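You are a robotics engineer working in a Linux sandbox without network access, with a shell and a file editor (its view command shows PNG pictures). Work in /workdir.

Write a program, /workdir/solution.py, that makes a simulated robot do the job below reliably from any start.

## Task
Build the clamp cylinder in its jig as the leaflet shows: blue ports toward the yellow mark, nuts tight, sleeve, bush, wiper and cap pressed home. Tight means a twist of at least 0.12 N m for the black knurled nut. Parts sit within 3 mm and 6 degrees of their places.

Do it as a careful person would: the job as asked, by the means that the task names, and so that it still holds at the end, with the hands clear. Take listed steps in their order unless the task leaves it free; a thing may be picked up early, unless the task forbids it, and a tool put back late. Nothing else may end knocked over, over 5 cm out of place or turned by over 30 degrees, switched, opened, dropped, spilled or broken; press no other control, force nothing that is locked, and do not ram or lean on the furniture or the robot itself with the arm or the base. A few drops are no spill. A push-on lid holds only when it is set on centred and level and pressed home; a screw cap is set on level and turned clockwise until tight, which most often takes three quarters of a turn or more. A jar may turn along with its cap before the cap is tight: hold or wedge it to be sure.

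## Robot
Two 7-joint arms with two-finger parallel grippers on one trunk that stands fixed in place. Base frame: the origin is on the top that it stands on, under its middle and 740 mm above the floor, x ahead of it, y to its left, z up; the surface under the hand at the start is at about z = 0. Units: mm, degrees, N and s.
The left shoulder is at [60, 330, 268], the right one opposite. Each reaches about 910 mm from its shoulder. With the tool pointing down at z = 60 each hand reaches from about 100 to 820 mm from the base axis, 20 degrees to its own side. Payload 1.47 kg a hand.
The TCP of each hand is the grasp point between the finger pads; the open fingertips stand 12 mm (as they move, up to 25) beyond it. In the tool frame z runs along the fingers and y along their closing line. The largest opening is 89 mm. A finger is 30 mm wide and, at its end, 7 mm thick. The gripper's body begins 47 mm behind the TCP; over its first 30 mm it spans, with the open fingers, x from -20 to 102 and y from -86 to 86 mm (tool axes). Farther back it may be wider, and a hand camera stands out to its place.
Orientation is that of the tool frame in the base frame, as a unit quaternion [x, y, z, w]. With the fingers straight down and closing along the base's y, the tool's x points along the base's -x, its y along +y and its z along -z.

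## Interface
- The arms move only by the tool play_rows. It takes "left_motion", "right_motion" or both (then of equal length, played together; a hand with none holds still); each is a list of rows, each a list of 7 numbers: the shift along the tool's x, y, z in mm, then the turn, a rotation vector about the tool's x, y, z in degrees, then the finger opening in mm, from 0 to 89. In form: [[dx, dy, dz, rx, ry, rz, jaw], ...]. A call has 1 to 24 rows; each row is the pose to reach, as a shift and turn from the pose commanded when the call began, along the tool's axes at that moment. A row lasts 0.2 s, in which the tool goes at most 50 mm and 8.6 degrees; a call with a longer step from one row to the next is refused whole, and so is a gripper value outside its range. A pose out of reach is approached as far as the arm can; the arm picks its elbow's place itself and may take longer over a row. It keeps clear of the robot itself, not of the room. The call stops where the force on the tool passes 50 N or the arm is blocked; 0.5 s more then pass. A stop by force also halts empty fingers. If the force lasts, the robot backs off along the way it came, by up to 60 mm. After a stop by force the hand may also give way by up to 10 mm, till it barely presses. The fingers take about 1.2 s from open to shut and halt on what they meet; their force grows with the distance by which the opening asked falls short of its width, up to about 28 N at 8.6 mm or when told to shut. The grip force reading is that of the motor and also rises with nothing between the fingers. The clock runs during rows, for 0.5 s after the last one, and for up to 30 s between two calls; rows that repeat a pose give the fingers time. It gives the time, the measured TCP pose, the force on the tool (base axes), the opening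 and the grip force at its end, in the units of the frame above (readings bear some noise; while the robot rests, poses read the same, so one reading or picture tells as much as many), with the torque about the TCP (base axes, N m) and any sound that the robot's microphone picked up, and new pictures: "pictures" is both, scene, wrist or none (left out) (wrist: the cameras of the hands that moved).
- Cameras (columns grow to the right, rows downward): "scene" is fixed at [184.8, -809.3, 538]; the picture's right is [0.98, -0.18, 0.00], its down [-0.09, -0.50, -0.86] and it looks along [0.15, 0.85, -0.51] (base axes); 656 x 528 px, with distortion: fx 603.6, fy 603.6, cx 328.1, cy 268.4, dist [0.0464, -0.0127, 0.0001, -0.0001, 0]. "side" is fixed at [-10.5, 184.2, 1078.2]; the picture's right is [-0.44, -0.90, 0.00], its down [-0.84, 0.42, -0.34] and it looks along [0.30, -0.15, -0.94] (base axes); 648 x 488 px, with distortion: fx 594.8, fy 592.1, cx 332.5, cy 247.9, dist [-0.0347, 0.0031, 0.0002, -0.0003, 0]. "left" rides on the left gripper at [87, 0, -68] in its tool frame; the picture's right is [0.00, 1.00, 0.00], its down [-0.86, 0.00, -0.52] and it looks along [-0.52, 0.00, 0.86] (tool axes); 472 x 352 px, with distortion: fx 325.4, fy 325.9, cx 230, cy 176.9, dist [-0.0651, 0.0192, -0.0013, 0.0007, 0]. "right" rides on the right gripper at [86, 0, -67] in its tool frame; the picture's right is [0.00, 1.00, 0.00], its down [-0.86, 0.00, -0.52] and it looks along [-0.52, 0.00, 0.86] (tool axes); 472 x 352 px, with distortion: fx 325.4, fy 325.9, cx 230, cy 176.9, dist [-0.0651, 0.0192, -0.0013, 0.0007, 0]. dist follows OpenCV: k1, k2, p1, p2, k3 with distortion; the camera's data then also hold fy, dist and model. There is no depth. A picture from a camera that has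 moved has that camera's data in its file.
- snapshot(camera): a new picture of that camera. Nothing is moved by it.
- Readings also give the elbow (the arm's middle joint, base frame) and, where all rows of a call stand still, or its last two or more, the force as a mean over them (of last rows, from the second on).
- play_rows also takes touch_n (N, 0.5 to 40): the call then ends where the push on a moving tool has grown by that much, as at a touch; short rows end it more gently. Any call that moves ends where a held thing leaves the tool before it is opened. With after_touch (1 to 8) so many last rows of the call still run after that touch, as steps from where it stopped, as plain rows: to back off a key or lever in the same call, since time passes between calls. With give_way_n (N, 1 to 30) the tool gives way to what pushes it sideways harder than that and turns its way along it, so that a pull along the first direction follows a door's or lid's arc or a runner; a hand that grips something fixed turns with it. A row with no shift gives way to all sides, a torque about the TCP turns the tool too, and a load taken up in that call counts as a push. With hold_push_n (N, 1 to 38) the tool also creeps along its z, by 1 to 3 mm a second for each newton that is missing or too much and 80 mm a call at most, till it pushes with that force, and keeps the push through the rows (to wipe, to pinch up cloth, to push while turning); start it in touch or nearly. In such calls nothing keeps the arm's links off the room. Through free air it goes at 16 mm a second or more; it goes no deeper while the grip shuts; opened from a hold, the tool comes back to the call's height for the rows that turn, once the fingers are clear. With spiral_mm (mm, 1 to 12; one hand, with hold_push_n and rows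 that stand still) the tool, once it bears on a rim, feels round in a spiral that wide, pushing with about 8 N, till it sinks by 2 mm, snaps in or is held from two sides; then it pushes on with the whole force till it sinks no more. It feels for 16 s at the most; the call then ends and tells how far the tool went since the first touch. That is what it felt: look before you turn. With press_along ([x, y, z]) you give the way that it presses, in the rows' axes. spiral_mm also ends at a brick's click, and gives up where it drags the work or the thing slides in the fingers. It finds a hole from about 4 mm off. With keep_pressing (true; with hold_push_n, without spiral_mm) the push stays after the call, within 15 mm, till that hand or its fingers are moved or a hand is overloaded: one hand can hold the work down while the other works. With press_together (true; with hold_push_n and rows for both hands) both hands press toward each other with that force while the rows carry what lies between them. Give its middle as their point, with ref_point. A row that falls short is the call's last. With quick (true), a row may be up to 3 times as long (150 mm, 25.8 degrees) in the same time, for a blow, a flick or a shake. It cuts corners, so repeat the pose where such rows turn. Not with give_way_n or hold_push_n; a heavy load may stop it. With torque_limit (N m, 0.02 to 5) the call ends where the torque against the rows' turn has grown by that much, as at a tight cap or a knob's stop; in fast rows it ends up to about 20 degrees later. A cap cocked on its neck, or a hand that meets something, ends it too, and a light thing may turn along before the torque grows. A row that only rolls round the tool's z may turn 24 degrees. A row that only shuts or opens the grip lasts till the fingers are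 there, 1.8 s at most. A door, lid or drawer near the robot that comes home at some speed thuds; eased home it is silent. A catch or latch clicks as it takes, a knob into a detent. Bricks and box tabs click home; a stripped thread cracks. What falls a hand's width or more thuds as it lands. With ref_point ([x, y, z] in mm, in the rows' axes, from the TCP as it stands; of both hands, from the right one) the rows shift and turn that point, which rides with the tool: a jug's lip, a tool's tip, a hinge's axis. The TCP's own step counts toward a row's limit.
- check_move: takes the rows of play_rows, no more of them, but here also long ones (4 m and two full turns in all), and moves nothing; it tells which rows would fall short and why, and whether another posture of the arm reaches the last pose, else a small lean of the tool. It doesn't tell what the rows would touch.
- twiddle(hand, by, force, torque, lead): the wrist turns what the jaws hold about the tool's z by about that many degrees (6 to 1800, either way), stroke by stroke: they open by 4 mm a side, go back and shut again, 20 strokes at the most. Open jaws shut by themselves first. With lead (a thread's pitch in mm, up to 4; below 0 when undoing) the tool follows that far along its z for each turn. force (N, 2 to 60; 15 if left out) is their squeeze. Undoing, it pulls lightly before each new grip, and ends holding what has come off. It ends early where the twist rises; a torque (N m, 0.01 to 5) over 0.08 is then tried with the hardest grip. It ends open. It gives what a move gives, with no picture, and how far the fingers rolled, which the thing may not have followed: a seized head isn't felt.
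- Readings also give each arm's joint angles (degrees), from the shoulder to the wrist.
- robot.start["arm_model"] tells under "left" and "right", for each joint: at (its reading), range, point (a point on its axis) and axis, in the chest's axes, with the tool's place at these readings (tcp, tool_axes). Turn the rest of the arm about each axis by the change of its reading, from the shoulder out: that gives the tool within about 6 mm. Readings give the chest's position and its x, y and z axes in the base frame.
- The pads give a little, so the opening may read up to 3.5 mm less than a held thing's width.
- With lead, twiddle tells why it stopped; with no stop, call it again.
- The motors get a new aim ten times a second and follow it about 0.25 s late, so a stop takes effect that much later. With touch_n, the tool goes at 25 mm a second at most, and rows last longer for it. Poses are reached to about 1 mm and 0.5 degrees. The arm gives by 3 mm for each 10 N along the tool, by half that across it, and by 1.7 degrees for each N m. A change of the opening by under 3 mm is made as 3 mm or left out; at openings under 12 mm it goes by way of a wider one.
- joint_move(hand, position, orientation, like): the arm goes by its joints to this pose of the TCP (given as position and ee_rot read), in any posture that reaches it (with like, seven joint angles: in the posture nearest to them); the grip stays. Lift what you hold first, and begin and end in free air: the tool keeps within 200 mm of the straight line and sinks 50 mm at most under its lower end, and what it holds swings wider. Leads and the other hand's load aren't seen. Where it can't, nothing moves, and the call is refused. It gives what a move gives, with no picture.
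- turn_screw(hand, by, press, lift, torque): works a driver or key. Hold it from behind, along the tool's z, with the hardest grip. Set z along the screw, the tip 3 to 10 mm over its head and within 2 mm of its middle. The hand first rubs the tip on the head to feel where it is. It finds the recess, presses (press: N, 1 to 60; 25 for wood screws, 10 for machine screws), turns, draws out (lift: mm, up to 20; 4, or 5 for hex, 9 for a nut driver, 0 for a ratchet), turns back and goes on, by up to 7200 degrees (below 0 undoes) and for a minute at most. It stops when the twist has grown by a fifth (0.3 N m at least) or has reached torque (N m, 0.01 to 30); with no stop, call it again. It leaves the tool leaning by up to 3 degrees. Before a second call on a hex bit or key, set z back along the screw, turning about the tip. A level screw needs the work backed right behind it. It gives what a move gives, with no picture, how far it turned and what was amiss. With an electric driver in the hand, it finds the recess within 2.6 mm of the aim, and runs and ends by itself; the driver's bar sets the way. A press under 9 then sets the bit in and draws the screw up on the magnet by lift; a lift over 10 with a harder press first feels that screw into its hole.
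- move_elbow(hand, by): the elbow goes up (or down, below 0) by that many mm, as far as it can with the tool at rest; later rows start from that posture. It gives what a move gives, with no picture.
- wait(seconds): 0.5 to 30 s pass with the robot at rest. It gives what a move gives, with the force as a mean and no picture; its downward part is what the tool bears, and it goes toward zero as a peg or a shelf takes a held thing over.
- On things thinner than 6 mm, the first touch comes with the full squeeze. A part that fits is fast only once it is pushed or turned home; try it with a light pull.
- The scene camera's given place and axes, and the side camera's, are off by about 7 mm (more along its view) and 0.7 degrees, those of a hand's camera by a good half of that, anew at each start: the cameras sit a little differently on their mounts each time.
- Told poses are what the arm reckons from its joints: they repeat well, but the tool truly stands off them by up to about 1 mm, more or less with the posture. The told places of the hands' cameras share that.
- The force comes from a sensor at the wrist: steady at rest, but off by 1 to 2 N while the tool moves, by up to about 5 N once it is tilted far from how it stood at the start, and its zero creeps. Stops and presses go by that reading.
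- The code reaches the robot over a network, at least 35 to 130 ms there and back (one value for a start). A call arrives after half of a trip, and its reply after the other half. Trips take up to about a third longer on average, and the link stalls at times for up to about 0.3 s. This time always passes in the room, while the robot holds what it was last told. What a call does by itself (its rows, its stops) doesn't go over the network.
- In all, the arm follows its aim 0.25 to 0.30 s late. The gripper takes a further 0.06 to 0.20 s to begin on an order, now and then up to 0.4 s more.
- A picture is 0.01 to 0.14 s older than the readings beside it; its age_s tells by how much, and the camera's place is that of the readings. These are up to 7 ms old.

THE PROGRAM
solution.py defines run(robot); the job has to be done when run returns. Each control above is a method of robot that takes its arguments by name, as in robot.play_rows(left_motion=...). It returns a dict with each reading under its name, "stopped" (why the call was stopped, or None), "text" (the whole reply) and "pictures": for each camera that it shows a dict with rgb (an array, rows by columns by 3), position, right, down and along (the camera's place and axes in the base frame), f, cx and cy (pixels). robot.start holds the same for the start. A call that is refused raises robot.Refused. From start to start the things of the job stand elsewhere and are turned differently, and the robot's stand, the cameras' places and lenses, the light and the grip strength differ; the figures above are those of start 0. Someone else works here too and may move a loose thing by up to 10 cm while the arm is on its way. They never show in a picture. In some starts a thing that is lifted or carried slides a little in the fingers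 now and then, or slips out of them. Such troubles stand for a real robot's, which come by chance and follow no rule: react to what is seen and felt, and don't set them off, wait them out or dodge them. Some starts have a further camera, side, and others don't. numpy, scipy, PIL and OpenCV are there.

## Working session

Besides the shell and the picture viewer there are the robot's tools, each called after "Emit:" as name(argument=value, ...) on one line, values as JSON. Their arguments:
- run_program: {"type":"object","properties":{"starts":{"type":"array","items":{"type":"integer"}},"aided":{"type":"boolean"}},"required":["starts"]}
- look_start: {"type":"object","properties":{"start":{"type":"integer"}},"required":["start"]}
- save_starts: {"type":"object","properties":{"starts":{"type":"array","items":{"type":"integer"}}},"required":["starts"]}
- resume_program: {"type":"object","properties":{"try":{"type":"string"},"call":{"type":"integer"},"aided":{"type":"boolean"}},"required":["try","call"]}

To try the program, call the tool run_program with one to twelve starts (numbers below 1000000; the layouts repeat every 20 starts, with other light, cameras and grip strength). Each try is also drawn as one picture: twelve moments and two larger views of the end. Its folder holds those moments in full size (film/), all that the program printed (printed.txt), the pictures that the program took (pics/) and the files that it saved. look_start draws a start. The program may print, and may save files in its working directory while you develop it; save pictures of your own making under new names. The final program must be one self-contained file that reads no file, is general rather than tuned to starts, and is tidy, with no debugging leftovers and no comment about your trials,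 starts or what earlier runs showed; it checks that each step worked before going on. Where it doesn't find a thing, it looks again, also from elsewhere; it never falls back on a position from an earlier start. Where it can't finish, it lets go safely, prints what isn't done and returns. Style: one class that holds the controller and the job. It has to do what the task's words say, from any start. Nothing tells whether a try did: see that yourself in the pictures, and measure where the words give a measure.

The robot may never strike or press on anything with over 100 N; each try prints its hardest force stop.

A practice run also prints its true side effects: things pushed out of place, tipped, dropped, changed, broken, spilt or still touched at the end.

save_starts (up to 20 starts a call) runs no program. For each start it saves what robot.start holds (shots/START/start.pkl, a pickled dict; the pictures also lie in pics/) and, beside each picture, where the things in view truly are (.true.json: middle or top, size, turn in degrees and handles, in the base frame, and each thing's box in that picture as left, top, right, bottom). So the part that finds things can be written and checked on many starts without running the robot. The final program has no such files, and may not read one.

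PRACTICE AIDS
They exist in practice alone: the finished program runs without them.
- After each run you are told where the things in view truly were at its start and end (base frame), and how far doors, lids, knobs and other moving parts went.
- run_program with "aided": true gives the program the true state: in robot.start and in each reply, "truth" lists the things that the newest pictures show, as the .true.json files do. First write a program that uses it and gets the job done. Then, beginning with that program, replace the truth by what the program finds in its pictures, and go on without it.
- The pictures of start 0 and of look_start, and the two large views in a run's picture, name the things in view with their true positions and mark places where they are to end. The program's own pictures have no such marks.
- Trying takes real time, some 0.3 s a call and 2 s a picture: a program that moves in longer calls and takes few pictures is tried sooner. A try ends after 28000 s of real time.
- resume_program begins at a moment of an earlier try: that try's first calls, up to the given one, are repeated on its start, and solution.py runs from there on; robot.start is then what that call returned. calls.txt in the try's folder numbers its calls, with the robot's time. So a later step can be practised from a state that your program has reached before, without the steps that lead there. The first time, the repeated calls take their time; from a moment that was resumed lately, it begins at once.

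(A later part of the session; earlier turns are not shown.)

```bash
cd /workdir && wc -l src/*.py && cat tmp/e9.py
```

```text
    36 src/10_head.py
   106 src/20_geometry.py
   207 src/30_camera.py
    32 src/35_fit.py
    96 src/40_jig.py
   483 src/45_parts.py
   300 src/50_planning.py
   290 src/60_class.py
   718 src/70_job.py
  2268 total
def run(robot):
    b=Dev(Counter(robot))
    def get(name):
        return min((p for p in b.loose if p.name==name),key=lambda p:(lowest_point(p)>5,apart(p.position,np.array([420,60,0]))))
    def lay(name,lie):
        p=get(name)
        g=b.choose_grasp(p,lambda held:b.ways_aside(held,lie,p.position,p),spare=True)
        if not g or not b.pick(p,g): print('no pick',name); return
        held=b.held; hand=held.hand
        r=b.go_over(b.in_reach(hand,b.ways_aside(held,lie,held.came_from)),lambda _:20)
        b.feel(hand,r.position-UP*1.5,3.0); q=b.let_go(r.opening); b.loose.append(q); b.shift(hand,UP*20,step=10)
        b.lose_sight_of(q)
    def dr(name,lean,along=None):
        p=get(name); p0=p.position.copy(); a0=p.axes[:,2].copy()
        D=[d for d in Dev.ways_to_drag(b,p) if abs(math.degrees(math.acos(-d.axes[2,2]))-lean)<1]
        if along is not None: D=[d for d in D if abs(abs(unit(d.path)@a0)-along)<0.3]
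        b.ways_to_drag=lambda part:D
        used=[]
        og=b.go_over
        def go(o,h):
            r=og(o,h); used.append(r); return r
        b.go_over=go
        sh=b.shift
        def shift(h,by,**k):
            r=sh(h,by,**k)
            if k.get('touch_n')==12: show(b,h,'dragged'); used.append(b.force(h))
            return r
        b.shift=shift
        b.drag(p); del b.go_over,b.shift
        q=min((x for x in b.loose if x.name==name),key=lambda x:apart(x.position,p0),default=None)
        d=used[0] if used else None
        print(name,'lean',lean,'along',along,'path',d and d.path.round(),'F',[u for u in used if isinstance(u,np.ndarray)],'moved',q and (q.position-p0),a0.round(2),'->',q and q.axes[:,2].round(2))
    def A():
        dr('nut',0,1); dr('nut',30,0); dr('nut',30,1); dr('sleeve',15); dr('rod cover',30)
    def B():
        lay('wiper',0); dr('wiper',15,0); dr('wiper',30,1); dr('wiper',30); dr('wiper',0)
    def C():
        lay('gasket',1); dr('gasket',30); lay('blue seal',1); dr('blue seal',30); dr('blue seal',0)
    def D():
        lay('piston plate',1); dr('piston plate',40); dr('cap',15); dr('bush',30); lay('barrel',0); dr('barrel',15,1); dr('barrel',15,0)
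    def main():
        b.take_stock()
        j=b.jig.middle
        {(400,0):A,(400,100):B,(400,200):C,(350,150):D}[(round(j[0]/50)*50,round(j[1]/50)*50)]()
    guarded(b,main)
```

```bash
cd /workdir && cat src/45_parts.py
```

```text
# ---------------------------------------------------------------- what the things look like
#
# A kind of thing has its origin in its middle and its z along its axis, upward as it is built in.
#   solids:   upright prisms (x, y, half width, rounding, low, high) that hold it
#   outlines: (convex corners, contrast) that it shows upright (1), lying (0) and upside down (-1)
#   patterns: (colour, height, area, weight) layers that it shows from above, for each way to lie
#   side:     the height of its middle while it lies, and how far its top then dips

def annulus(inner, outer):
    return lambda x, y: (np.hypot(x, y) >= inner) & (np.hypot(x, y) <= outer)


def border(half_x, half_y, inner, outer, x0=0.0):
    """The band between two distances from a rectangle's edge; negative ones lie inside it."""
    def area(x, y):
        out = np.maximum(np.abs(x - x0) - half_x, np.abs(y) - half_y)
        return (out >= inner) & (out <= outer)
    return area


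def at_tie_rods(x, y):
    return np.hypot(np.abs(x) - 22, np.abs(y) - 22) < 3


def square(z, half=29.0, chamfer=3.0):
    return np.vstack([box((-half, half), (chamfer - half, half - chamfer), [z]),
                      box((chamfer - half, half - chamfer), (-half, half), [z])])


def make_kind(height, solids, outlines, patterns, count=1, period=0, side=None, is_ring=False):
    radius = max(half + rounding for _, _, half, rounding, _, _ in solids)
    outlines = {lie: [(corners - UP * height / 2, contrast) for corners, contrast in shapes]
                for lie, shapes in outlines.items()}
    return Record(height=height, radius=radius, solids=solids, outlines=outlines, patterns=patterns,
                  count=count, period=period, side=side or (radius, 0), is_ring=is_ring)


def ring_kind(colour, contrast, radius, bore, profile, count=1):
    height = profile[-1][1]
    pattern = [(colour, height + 6, annulus(bore + 0.5, radius - 0.5), 1),
               (colour, height + 6, annulus(radius + 3, radius + 7), -1),
               (colour, height + 6, annulus(0, max(bore - 3, 2)), -0.4)]
    body = [(turned(*profile), contrast)]
    return make_kind(height, [(0, 0, 0, radius, 0, height)], {1: body, 0: body}, {"upright": pattern}, count,
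                     is_ring=True)


def plug_kind(colour, contrast, profile, bore, count=1, stands_on_head=False):
    radius, height = max(r for r, _ in profile), profile[-1][1]
    pattern = [(colour, 0.7 * height, annulus(bore, radius), 1),
               (colour, 0.7 * height, annulus(radius + 6, radius + 10), -1)]
    body = [(turned(*profile), contrast)]
    outlines = {1: body + [(circle(bore, height), DARKER)] * bool(bore), 0: body}
    if stands_on_head:
        outlines[-1] = body + [(circle(bore, 0), DARKER)]
    return make_kind(height, [(0, 0, 0, radius, 0, height)], outlines, {"either": pattern}, count)


def slab_pattern(z, half_x, half_y, x0=0.0):
    return [("grey", z, border(half_x, half_y, -99, -1, x0), 0.9), ("grey", z, border(half_x, half_y, 8, 16, x0), -0.8)]


TIE_RODS = np.array([[22.0, 22, 0], [-22, -22, 0], [22, -22, 0], [-22, 22, 0]])
PARTS = {
    "end cover": make_kind(
        117, [(0, 0, 26, 3, 0, 20), (0, 0, 0, 20, 20, 29)] + [(x, y, 0, 3, 20, 117) for x, y, _ in TIE_RODS],
        {1: [(square(20), GREYER), (circle(20, 28), None), (circle(8.7, 28), DARKER)]
         + [(circle(2.2, 117, 12) + at, GREYER) for at in TIE_RODS],
         0: [(np.vstack([square(0), square(20)]), PALER)]
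         + [(cylinder(2.7, 26, 117, 8) + at, PALER) for at in TIE_RODS]},
        {"upright": [("grey", 20, border(29, 29, -8, -2), 0.5), ("grey", 28, annulus(10, 19), 0.5),
                     ("grey", 20, border(29, 29, 4, 10), -0.8), ("shadow", 27, at_tie_rods, -0.5)],
         "fallen": slab_pattern(45, 10, 29, -48)
         + [("grey", 49, lambda x, y: border(40, 1.5, -9, 0, 15)(x, abs(y) - 22), 0.4)]},
        period=90, side=(27, 2.5)),
    "rod cover": make_kind(
        27, [(0, 0, 26, 3, 0, 27)],
        {1: [(square(27), GREYER), (circle(9.2, 27), DARKER)] + [(circle(3.7, 27, 16) + at, DARKER) for at in TIE_RODS],
         0: [(np.vstack([square(9), square(27)]), GREYER)],
         -1: [(square(9), GREYER), (circle(6.7, 0), DARKER)] + [(circle(3.7, 9, 16) + at, DARKER) for at in TIE_RODS]},
        {"upright": [("grey", 27, border(29, 29, -16, -2), 0.8), ("grey", 27, border(29, 29, 4, 10), -0.8),
                     ("shadow", 27, at_tie_rods, 0.4)],
         "fallen": slab_pattern(45, 9, 29, 4.5)}, period=90),
    "barrel": make_kind(
        56, [(0, 0, 0, 23.5, 0, 56)],
        {1: [(circle(23.5, 56), GREYER), (circle(20.8, 56), DARKER)], 0: [(cylinder(23.5, 0, 56), GREYER)]},
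        {"upright": [("grey", 56, annulus(20.5, 23.5), 1.2), ("grey", 56, annulus(27, 31), -0.6),
                     ("grey", 56, annulus(0, 17), -0.6)],
         "fallen": slab_pattern(30, 28, 22)}),
    "blue seal": ring_kind("blue", (-0.7, 0, 0.7), 19.5, 10.5, [(19, 0), (19.4, 3), (19, 6)]),
    "white ring": ring_kind("white", (0, 0.3, 0.7), 19.5, 10.5, [(19.4, 6)]),
    "gasket": ring_kind("dark", DARKER, 26, 20.5, [(25.8, 0), (26, 2), (25.8, 4)], count=2),
    "piston plate": ring_kind("dark", DARKER, 19, 6.5, [(18.6, 0), (18.6, 6)]),
    "wiper": ring_kind("green", (-0.6, 1, -0.4), 11.5, 6, [(9, 0), (11.4, 4.5), (11.4, 6.5), (10, 8)]),
    "piston rod": make_kind(
        127, [(0, 0, 0, 19.5, 12, 17), (0, 0, 0, 10, 0, 29), (0, 0, 0, 6, 29, 127)],
        {1: [(circle(18.8, 17), GREYER), (circle(4.2, 127), GREYER)],
         0: [(cylinder(19, 12, 17), PALER), (cylinder(5, 116, 127), PALER), (cylinder(6, 30, 114), PALER),
             (cylinder(8, 0, 8), PALER)]},
        {"upright": [("grey", 17, annulus(12, 18.5), 0.7), ("grey", 127, annulus(0, 4), 0.5),
                     ("grey", 17, annulus(23, 28), -0.7), ("grey", 127, annulus(11, 16), -0.3)],
         "lying": [("grey", 17, border(50, 3, -9, 0, 10), 0.8), ("grey", 17, border(3, 14, -9, 0, -47), 0.4),
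                   ("grey", 17, border(56, 6, 4, 10, 7), -0.8)]}, side=(13, 7)),
    "bush": plug_kind("bronze", (0.8, -0.8, -0.2), [(9, 0), (13, 12), (13, 23)], 6.5, stands_on_head=True),
    "cap": plug_kind("red", (0.5, -1, 0.3), [(7.8, 0), (7.8, 17), (6.8, 18)], 0),
    "sleeve": plug_kind("brass", (0.1, 0.2, -1), [(9.7, 0), (10.1, 1), (10.1, 13), (9.7, 14)], 6.8),
    "nut": plug_kind("dark", DARKER, [(7.2, 0), (7.8, 0.7), (7.8, 19.3), (7.2, 20)], 0, count=4),
}

EITHER_END = ("nut", "sleeve", "barrel")  # both ends look alike
TAKEN_FOR = {"piston plate": "gasket", "wiper": "sleeve"}  # what a ring can be mistaken for

# The trays: half sizes, the socket (x, y, radius), and the bars and pegs (x, y, half x, half y, top).
BAR_TOP = 26.0
TRAYS = (((85, 135), (42.5, 95, 8.5),
          [(x, y, 6, half, BAR_TOP) for x, y, half in
           ((-42.5, 95, 22), (-42.5, 5, 28), (42.5, 5, 28), (-42.5, -87, 22), (42.5, -87, 22))]),
         ((105, 65), (-25, 30, 10),
          [(25, 30, 6, 15, BAR_TOP)] + [(x, -30, 2.5, 2.5, 30) for x in (-75, -25, 25, 75)]))
LEAFLET = np.vstack([box((-6, 150), (-228, 228), [0]), box((115, 150), (-228, 228), [280])])


# ---------------------------------------------------------------- solids

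def prism(middle, yaw, half_x, half_y, rounding, low, high):
    """An upright solid over a rounded rectangle, as a row of numbers."""
    return [middle[0], middle[1], yaw, half_x, half_y, rounding, low, high]


def loose_part(name, position, axes):
    """A part outside the cylinder. `views` gathers the pictures of one that may rest in any way."""
    return Record(name=name, position=position, axes=axes, either_end=name in EITHER_END, oriented=False,
                  at_start=False, views=[], failures=[])


def lie_of(axes):
    """1 for a part that stands upright, -1 for one upside down, 0 for one that lies."""
    return int(np.sign(axes[2, 2])) if abs(axes[2, 2]) > 0.8 else 0


def is_askew(part):
    """Whether a ring leans on something."""
    return PARTS[part.name].is_ring and abs(part.axes[2, 2]) < 0.99


def solids_of(part):
    """The prisms that hold a part as it lies."""
    kind, found = PARTS[part.name], []
    for x, y, half, rounding, low, high in kind.solids:
        ends = part.position + (np.array([[x, y, low], [x, y, high]]) - UP * kind.height / 2) @ part.axes.T
        rise = (half + rounding) * np.linalg.norm(part.axes[:2, 2])
        heights = ends[:, 2].min() - rise, ends[:, 2].max() + rise
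        if lie_of(part.axes) or kind.is_ring:
            found.append(prism(ends.mean(0), bearing(part.axes[:, 0]), half, half, rounding, *heights))
        else:
            found.append(prism(ends.mean(0), bearing(part.axes[:, 2]), apart(*ends) / 2, half + rounding, 0, *heights))
    return found


def distances(points, solids):
    """How far each point lies outside each prism as seen from above; negative within."""
    x, y, yaw, half_x, half_y, rounding = np.array(solids, np.float32).reshape(-1, 8).T[:6]
    cos, sin = np.cos(np.radians(yaw)), np.sin(np.radians(yaw))
    dx, dy = points[..., :1].astype(np.float32) - x, points[..., 1:2].astype(np.float32) - y
    out_x, out_y = np.abs(dx * cos + dy * sin) - half_x, np.abs(dy * cos - dx * sin) - half_y
    return (np.hypot(np.maximum(out_x, 0), np.maximum(out_y, 0)) + np.minimum(np.maximum(out_x, out_y), 0)
            - rounding)


def ground_under(points, floors):
    return np.max((distances(points, floors) < 0) * np.array(floors)[:, 7], axis=-1)


def hide(views, corners):
    """Marks what a convex body covers in the views as of no further use."""
    for view in views:
        if np.any((corners - view.origin) @ view.axes[2] > 20):
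            cv2.fillConvexPoly(view.blocked, cv2.convexHull(project(view, corners).round().astype(np.int32)), 255)


def hide_solids(views, solids, margin=2.0):
    for x, y, yaw, half_x, half_y, rounding, low, high in solids:
        corners = box((-half_x, half_x), (-half_y, half_y), (low, high)) @ turn_z(yaw).T + [x, y, 0]
        hide(views, (corners[:, None] + circle(rounding + margin, 0, 16)).reshape(-1, 3))


def copies(views):
    """The same views, with masks of their own."""
    return [Record(**{**vars(view), "blocked": view.blocked.copy()}) for view in views]


# ---------------------------------------------------------------- finding things

class Plan:
    """Several views laid over one another, as seen from above at some height over the ground."""

    def __init__(self, views, low, high, cell, floors=None):
        self.views, self.cell = views, cell
        self.size = 4 * np.ceil((np.array(high) - low) / (4 * cell)).astype(int)
        self.points = box(*(start + cell * np.arange(n) for start, n in zip(low, self.size)), [0])
        self.points = self.points.reshape(*self.size, 3)
        self.shades, self.layers = {}, {}
        if floors:
            self.points[..., 2] = ground_under(self.points, floors)

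    def layer(self, colour, z):
        """How much of a colour each cell shows at that height; 0 where no view covers it."""
        if (colour, z) not in self.layers:
            coarse = cv2.resize(self.points, None, fx=0.25, fy=0.25) + UP * z
            total = np.zeros((*self.size, 2), np.float32)
            for k, view in enumerate(self.views):
                pixels = project(view, coarse)
                rows, columns = np.nonzero(in_picture(view, pixels, 0))
                if len(rows) == 0:
                    continue
                if (colour, k) not in self.shades:
                    self.shades[colour, k] = likeness(cv2.GaussianBlur(view.image, (3, 3), 0.6), colour)
                cells = np.s_[rows.min():rows.max() + 1, columns.min():columns.max() + 1]
                weight = (unit(view.origin - coarse[cells])[..., 2] ** 3 * 300 / (view.origin[2] - z)) ** 2
                pixels, weight = (cv2.resize(a.astype(np.float32), None, fx=4, fy=4) for a in (pixels[cells], weight))
                free = (view.blocked == 0).astype(np.float32)
                seen = cv2.remap(cv2.merge([self.shades[colour, k] * free, free]), pixels, None, cv2.INTER_LINEAR)
                total[tuple(slice(4 * c.start, 4 * c.stop) for c in cells)] += seen * weight[..., None]
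            self.layers[colour, z] = total[..., 0] / np.maximum(total[..., 1], 1e-3)
        return self.layers[colour, z]

    def scores(self, pattern, yaw, reach):
        """How well a pattern, which spreads that far, fits at each cell."""
        steps = self.cell * np.arange(-math.ceil(reach / self.cell), math.ceil(reach / self.cell) + 1)
        fine = (steps[:, None] + self.cell * np.array([-0.25, 0.25])).ravel()
        along = heading(yaw)
        x, y = along[0] * fine[:, None] + along[1] * fine, along[0] * fine - along[1] * fine[:, None]
        kernels = {}
        for colour, z, area, weight in pattern:
            kernel = area(x, y).reshape(len(steps), 2, len(steps), 2).mean((1, 3), np.float32)
            kernels[colour, z] = kernels.get((colour, z), 0) + kernel * weight / kernel.sum()
        return sum(cv2.filter2D(self.layer(*key), -1, kernel, borderType=cv2.BORDER_CONSTANT)
                   for key, kernel in kernels.items())

    def peaks(self, pattern, yaws, reach, count, least, earlier=None):
        """(score, point on the ground, yaw) of the places that fit a pattern best, less what an earlier plan scores."""
        best, best_yaw = np.zeros((2, *self.size), np.float32)
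        for yaw in yaws:
            scores = self.scores(pattern, yaw, reach)
            if earlier:
                scores -= np.maximum(cv2.dilate(earlier.scores(pattern, yaw, reach), np.ones((7, 7))), 0)
            best_yaw[scores > best] = yaw
            best = np.maximum(best, scores)
        found = []
        while len(found) < count and best.max() > least:
            row, column = np.unravel_index(best.argmax(), best.shape)
            found.append((best[row, column], self.points[row, column], float(best_yaw[row, column])))
            cv2.circle(best, (int(column), int(row)), round(0.6 * reach / self.cell), 0, -1)
        return found


def best_views(views, point, count=3):
    """The nearest views in which the point shows."""
    def shows(view):
        pixels = project(view, point + circle(8, 0, 6))
        return np.mean(in_picture(view, pixels, 6) & (sample(view.blocked, pixels) == 0)) > 0.6
    return sorted(filter(shows, views), key=lambda view: np.linalg.norm(view.origin - point))[:count]


def find_furniture(views, jig):
    """The fixed things: floors to lie on, solids to keep off, spots that look like parts, the leaflet."""
    plan = Plan(views, (-100, -900), (1000, 900), 7.0)
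    floors = [prism((0, 0), 0, 5000, 5000, 0, 0, 0),
              prism(jig.middle - 7.5 * heading(jig.yaw), jig.yaw, 67.5, 70, 0, 0, JIG_TOP)]
    screws = box((-45, 45), (-55, 55), [0]) @ turn_z(jig.yaw).T + jig.middle
    spots = [prism(screw, 0, 0, 0, 5.5, JIG_TOP, JIG_TOP + 6) for screw in screws]
    solids = spots + [prism(jig.middle + turn_z(jig.yaw + 90 * quarter) @ [34.8, side, 0], jig.yaw + 90 * quarter,
                            5.2, 6.6, 0, JIG_TOP, 22) for quarter in range(4) for side in (-18.1, 18.1)]
    for (half_x, half_y), (x, y, radius), stands in TRAYS:
        pattern = [("grey", TRAY_TOP, border(half_x, half_y, -22, -2), 1),
                   ("grey", TRAY_TOP, border(half_x, half_y, 4, 22), -1)]
        for _, middle, yaw in plan.peaks(pattern, range(0, 180, 5), math.hypot(half_x, half_y) + 30, 1, 0.65):
            edge = [(box((-half_x, half_x), (-half_y, half_y), [TRAY_TOP]), GREYER)]
            tray = fit(views, edge, middle, turn_z(yaw), (5, 5, 0, 0, 0, 3), (9, 4, 2))
            socket = [(circle(radius, TRAY_TOP) + [x, y, 0], DARKER)]
            axes = max((tray.axes, turn_z(180) @ tray.axes), key=lambda axes: fit(
                views, socket, tray.position, axes, (1, 1, 0, 0, 0, 0), (3,)).match)
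            floors.append(prism(tray.position, bearing(axes[:, 0]), half_x, half_y, 0, 0, TRAY_TOP))
            spots.append(prism(tray.position + axes @ [x, y, 0], 0, 0, 0, radius, TRAY_TOP, TRAY_TOP))
            solids += [prism(tray.position + axes @ [*stand[:2], 0], bearing(axes[:, 0]), *stand[2:4], 0,
                             TRAY_TOP, stand[4]) for stand in stands]
    pattern = [("wood", 0, border(8, 205, -99, 0, -14), 0.4), ("grey", 0, border(10, 205, -99, 0, 14), 0.6),
               ("wood", 0, border(10, 205, -99, 0, 14), -0.6),
               ("wood", 0, lambda x, y: (np.abs(x - 14) < 10) & (np.abs(np.abs(y) - 240) < 25), 0.2)]
    leaflets = []
    for _, foot, yaw in plan.peaks(pattern, jig.yaw + np.arange(-45, 46, 3), 270, 1, 0.6):
        leaflets.append(LEAFLET @ turn_z(yaw).T + foot)
        solids += [prism(foot + (front + 137) / 2 * heading(yaw), yaw, (137 - front) / 2, 216, 0, 0, 2 * front + 44)
                   for front in range(-6, 120, 15)]
    label = prism(jig.middle - 59.5 * heading(jig.yaw), jig.yaw, 11, 35, 0, JIG_TOP, JIG_TOP)
    return Record(floors=floors, solids=solids, spots=spots, leaflets=leaflets, label=label)


def lying(yaw, dip=0.0):
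    """The axes of a part that lies with its top toward yaw, that much below the level."""
    return turn_z(yaw) @ Rotation.from_euler("y", 90 + dip, degrees=True).as_matrix()


def outlines_of(name, lie):
    return PARTS[name].outlines.get(lie, PARTS[name].outlines[0])


def is_faint(name, lie):
    """Whether the part shows as thin, shiny rods, whose edges are hard to make out."""
    return outlines_of(name, lie)[0][1] == PALER


def fit_part(views, name, position, axes, spread, reaches=(5, 3, 2)):
    lie = lie_of(axes)
    found = fit(views, outlines_of(name, lie), position, axes, spread, reaches,
                tolerance=1.7 if is_faint(name, lie) else 0.9)
    found.name = name
    return found


def ways_to_rest(name, way, yaw, ground, has_fallen):
    """(height of the middle, axes, freedom to turn, doubt) of the ways in which a part can rest on the ground."""
    kind, ways = PARTS[name], []
    if way in ("upright", "either"):
        levels = [ground] * has_fallen + [BAR_TOP] if kind.is_ring and ground == TRAY_TOP else [ground]
        ends = [np.eye(3)] + [FLIP] * (has_fallen and -1 in kind.outlines)
        ways += [(level + kind.height / 2, turn_z(yaw) @ end, (0, 0, 6 * bool(kind.period)), 0.03 * k)
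                 for k, level in enumerate(levels) for end in ends]
    if way == "either":
        ways += [(ground + kind.radius, lying(turn), (4, 4, 25), 0.05)
                 for turn in range(0, 360 if name == "bush" else 180, 45)]
    elif way != "upright":
        props = (0, 7, 14) if has_fallen and name != "piston rod" else (0,)
        ways += [(ground + kind.side[0] + prop * kind.height / 120, lying(yaw, kind.side[1] - prop),
                  (3, 3, 5) if has_fallen else (1, 1, 5), prop / 200) for prop in props]
    if kind.is_ring and has_fallen:
        ways += [(ground + kind.height / 2 + kind.radius * math.sin(math.radians(tilt)), lying(turn, tilt - 90),
                  (8, 8, 0), 0.12) for tilt in (20, 45) for turn in range(0, 360, 60)]
    return ways


def settle(views, name, way, middle, yaw, floors, has_fallen):
    """The part that best explains the views, from the ways in which it can rest about that point."""
    views = best_views(views, middle)
    if not views:
        return None
    ray, fits = middle - views[0].origin, []
    for z, axes, turns, doubt in ways_to_rest(name, way, yaw, float(ground_under(middle, floors)), has_fallen):
        guess = middle + ray * (z - middle[2]) / ray[2] if has_fallen else at_height(middle, z)
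        loose = len(views) > 1 or turns[0] == 8
        for height in (4, 0.5) if loose else (0.7,):
            found = fit_part(views, name, guess, axes, (3, 3, height, *turns), (8, 4, 2) if has_fallen else (5, 3, 2))
            if lowest_point(found) > ground_under(found.position + circle(PARTS[name].radius, 0, 8), floors).min() - 3:
                break
        found.doubt = doubt
        fits.append(found)
    return max(fits, key=lambda found: found.match - found.doubt)


def lowest_point(part):
    return min(solid[6] for solid in solids_of(part))


def pattern_height(pattern):
    return max(pattern, key=lambda layer: layer[3])[1]


def find_parts(views, wanted, furniture, known, window=None, earlier_views=()):
    """Looks for so many parts of each name, leaving out what the known solids cover or the earlier views show.

    Within a window, given by two corners, they may have fallen and rest in any way.
    """
    views, earlier_views, has_fallen = copies(views), copies(earlier_views), window is not None
    hide_solids(views + earlier_views, furniture.spots + known)
    for leaflet in furniture.leaflets:
        hide(views + earlier_views, leaflet)
    plan, earlier = (some and Plan(some, *(window or BENCH), 2.0, furniture.floors) for some in (views, earlier_views))
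    parts, missing = [], dict(wanted)
    # The holes of the other parts look like nuts, so the nuts come last.
    for names in ([name for name in wanted if name != "nut"], [name for name in wanted if name == "nut"]):
        candidates = []
        for name in filter(wanted.get, names):
            kind = PARTS[name]
            for way, pattern in kind.patterns.items():
                if way == "fallen" and not has_fallen:
                    continue
                lies = way in ("lying", "fallen")
                yaws = range(0, 360 if lies else kind.period or 1, 6)
                reach = max(kind.height / 2 * lies, 1.4 * kind.radius) + 13
                least = 0.15 if has_fallen else 0.3
                for score, foot, yaw in plan.peaks(pattern, yaws, reach, wanted[name] + 5, least, earlier):
                    middle = foot + UP * (kind.side[0] if lies else pattern_height(pattern) if kind.is_ring
                                          else kind.height / 2)
                    found = settle(views, name, way, middle, yaw, furniture.floors, has_fallen)
                    if found:
                        on_label = name == "sleeve" and distances(foot, [furniture.label])[0] < 3
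                        part = loose_part(name, found.position, found.axes)
                        part.match, part.quality = found.match, found.match + 0.5 * score - 0.27 * on_label
                        candidates.append(part)
        for part in sorted(candidates, key=lambda part: -part.quality):
            taken = [solid for other in parts for solid in solids_of(other)]
            if part.quality > 0.7 and missing[part.name] and np.all(distances(part.position, taken) > 2):
                parts.append(part)
                missing[part.name] -= 1
                hide_solids(views, solids_of(part))
        plan.layers.clear()
    return parts


def laid_down(part, floors):
    """The pose in which a part rests on its ground, nearest to the one given."""
    kind, lie = PARTS[part.name], lie_of(part.axes)
    ground = float(ground_under(part.position, floors))
    if not lie:
        axis = lying(bearing(part.axes[:, 2]), kind.side[1])[:, 2]
        height = ground + kind.side[0]
    else:
        on_bar = kind.is_ring and part.position[2] - kind.height / 2 > (TRAY_TOP + BAR_TOP) / 2
        axis, height = lie * UP, (BAR_TOP if on_bar else ground) + kind.height / 2
    return at_height(part.position, height), Rotation.align_vectors(axis, part.axes[:, 2])[0].as_matrix() @ part.axes


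def refit(views, part, floors):
    """A known part's pose from close views. One that lies flat keeps to its ground."""
    if is_askew(part):
        return fit_part(views, part.name, part.position, part.axes, (3, 3, 1, 2, 2, 2), (8, 4, 2))
    position, axes = laid_down(part, floors)
    turns = (0, 0, 5 * bool(PARTS[part.name].period)) if lie_of(axes) else (3, 3, 10)
    if part.position[2] > position[2] + 4:
        axes = axes if lie_of(axes) else part.axes
        return fit_part(views, part.name, part.position, axes, (3, 3, 3, *turns), (8, 4, 2))
    return fit_part(views, part.name, position, axes, (3, 3, 0.7, *turns), (8, 4, 2))


def shows_in_place(view, part):
    """Whether a part that was fitted in the cylinder is really there. Much of its outline is hidden."""
    if part.name != "gasket":
        return part.match > 0.25
    front = bearing(view.origin - part.position) + np.arange(-24, 25, 8)
    wall = np.array([part.position + 25.5 * heading(azimuth) + UP for azimuth in front])
    is_dark = likeness(sample(view.image, project(view, wall)), "dark").mean() > 0.7
    return part.match > 0.45 or (is_dark and part.position[2] < 60)  # the barrel's bore is dark by itself


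def marked_face(part, axes):
    """The middle and normal of the face with a cover's port, or with the cap's opening, given its axes."""
    kind = PARTS[part.name]
    if kind.period:
        height = 10 if part.name == "end cover" else 18
        return part.position + axes @ [kind.radius, 0, height - kind.height / 2], axes[:, 0]
    return part.position - axes[:, 2] * kind.height / 2, -axes[:, 2]


def shows_mark(views, part, axes):
    """Whether the part has its port or opening where these axes put it; None if no view shows that face."""
    middle, normal = marked_face(part, axes)
    if part.name == "cap":
        colours = face_colours(views, middle, normal, 2.5, 0.55)
        side = face_colours(views, part.position + UP * 6, UP, 4, 0.3) if abs(normal[2]) < 0.8 else colours
        if colours is None or side is None:
            return None
        return bool(np.median(colours[:, 0]) < min(85, 0.6 * np.median(side[:, 0]) if side is not colours else 85))
    colours = face_colours(views, middle, normal, 5, 0.25)
    if colours is None:
        return None
    red, blue, _ = tones(colours)
    return bool(np.percentile(blue - red, 80) > -0.17)


def face_colours(views, middle, normal, radius, least):
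    """The colours round a face's middle in the view that shows it largest, in pixels a mm, if one does."""
    across = unit(np.cross(normal, UP if abs(normal[2]) < 0.8 else heading(0)))
    steps = np.linspace(-radius, radius, 5)
    points = middle + box(steps, steps, [0]) @ np.array([across, np.cross(normal, across), normal])
    colours = None
    for view in views:
        pixels, ray = project(view, points), view.origin - middle
        size = view.focal[0] * (ray @ normal) / (ray @ ray)
        if size > least and np.all(in_picture(view, pixels) & (sample(view.blocked, pixels) == 0)):
            least, colours = size, sample(view.image, pixels)
    return colours
```

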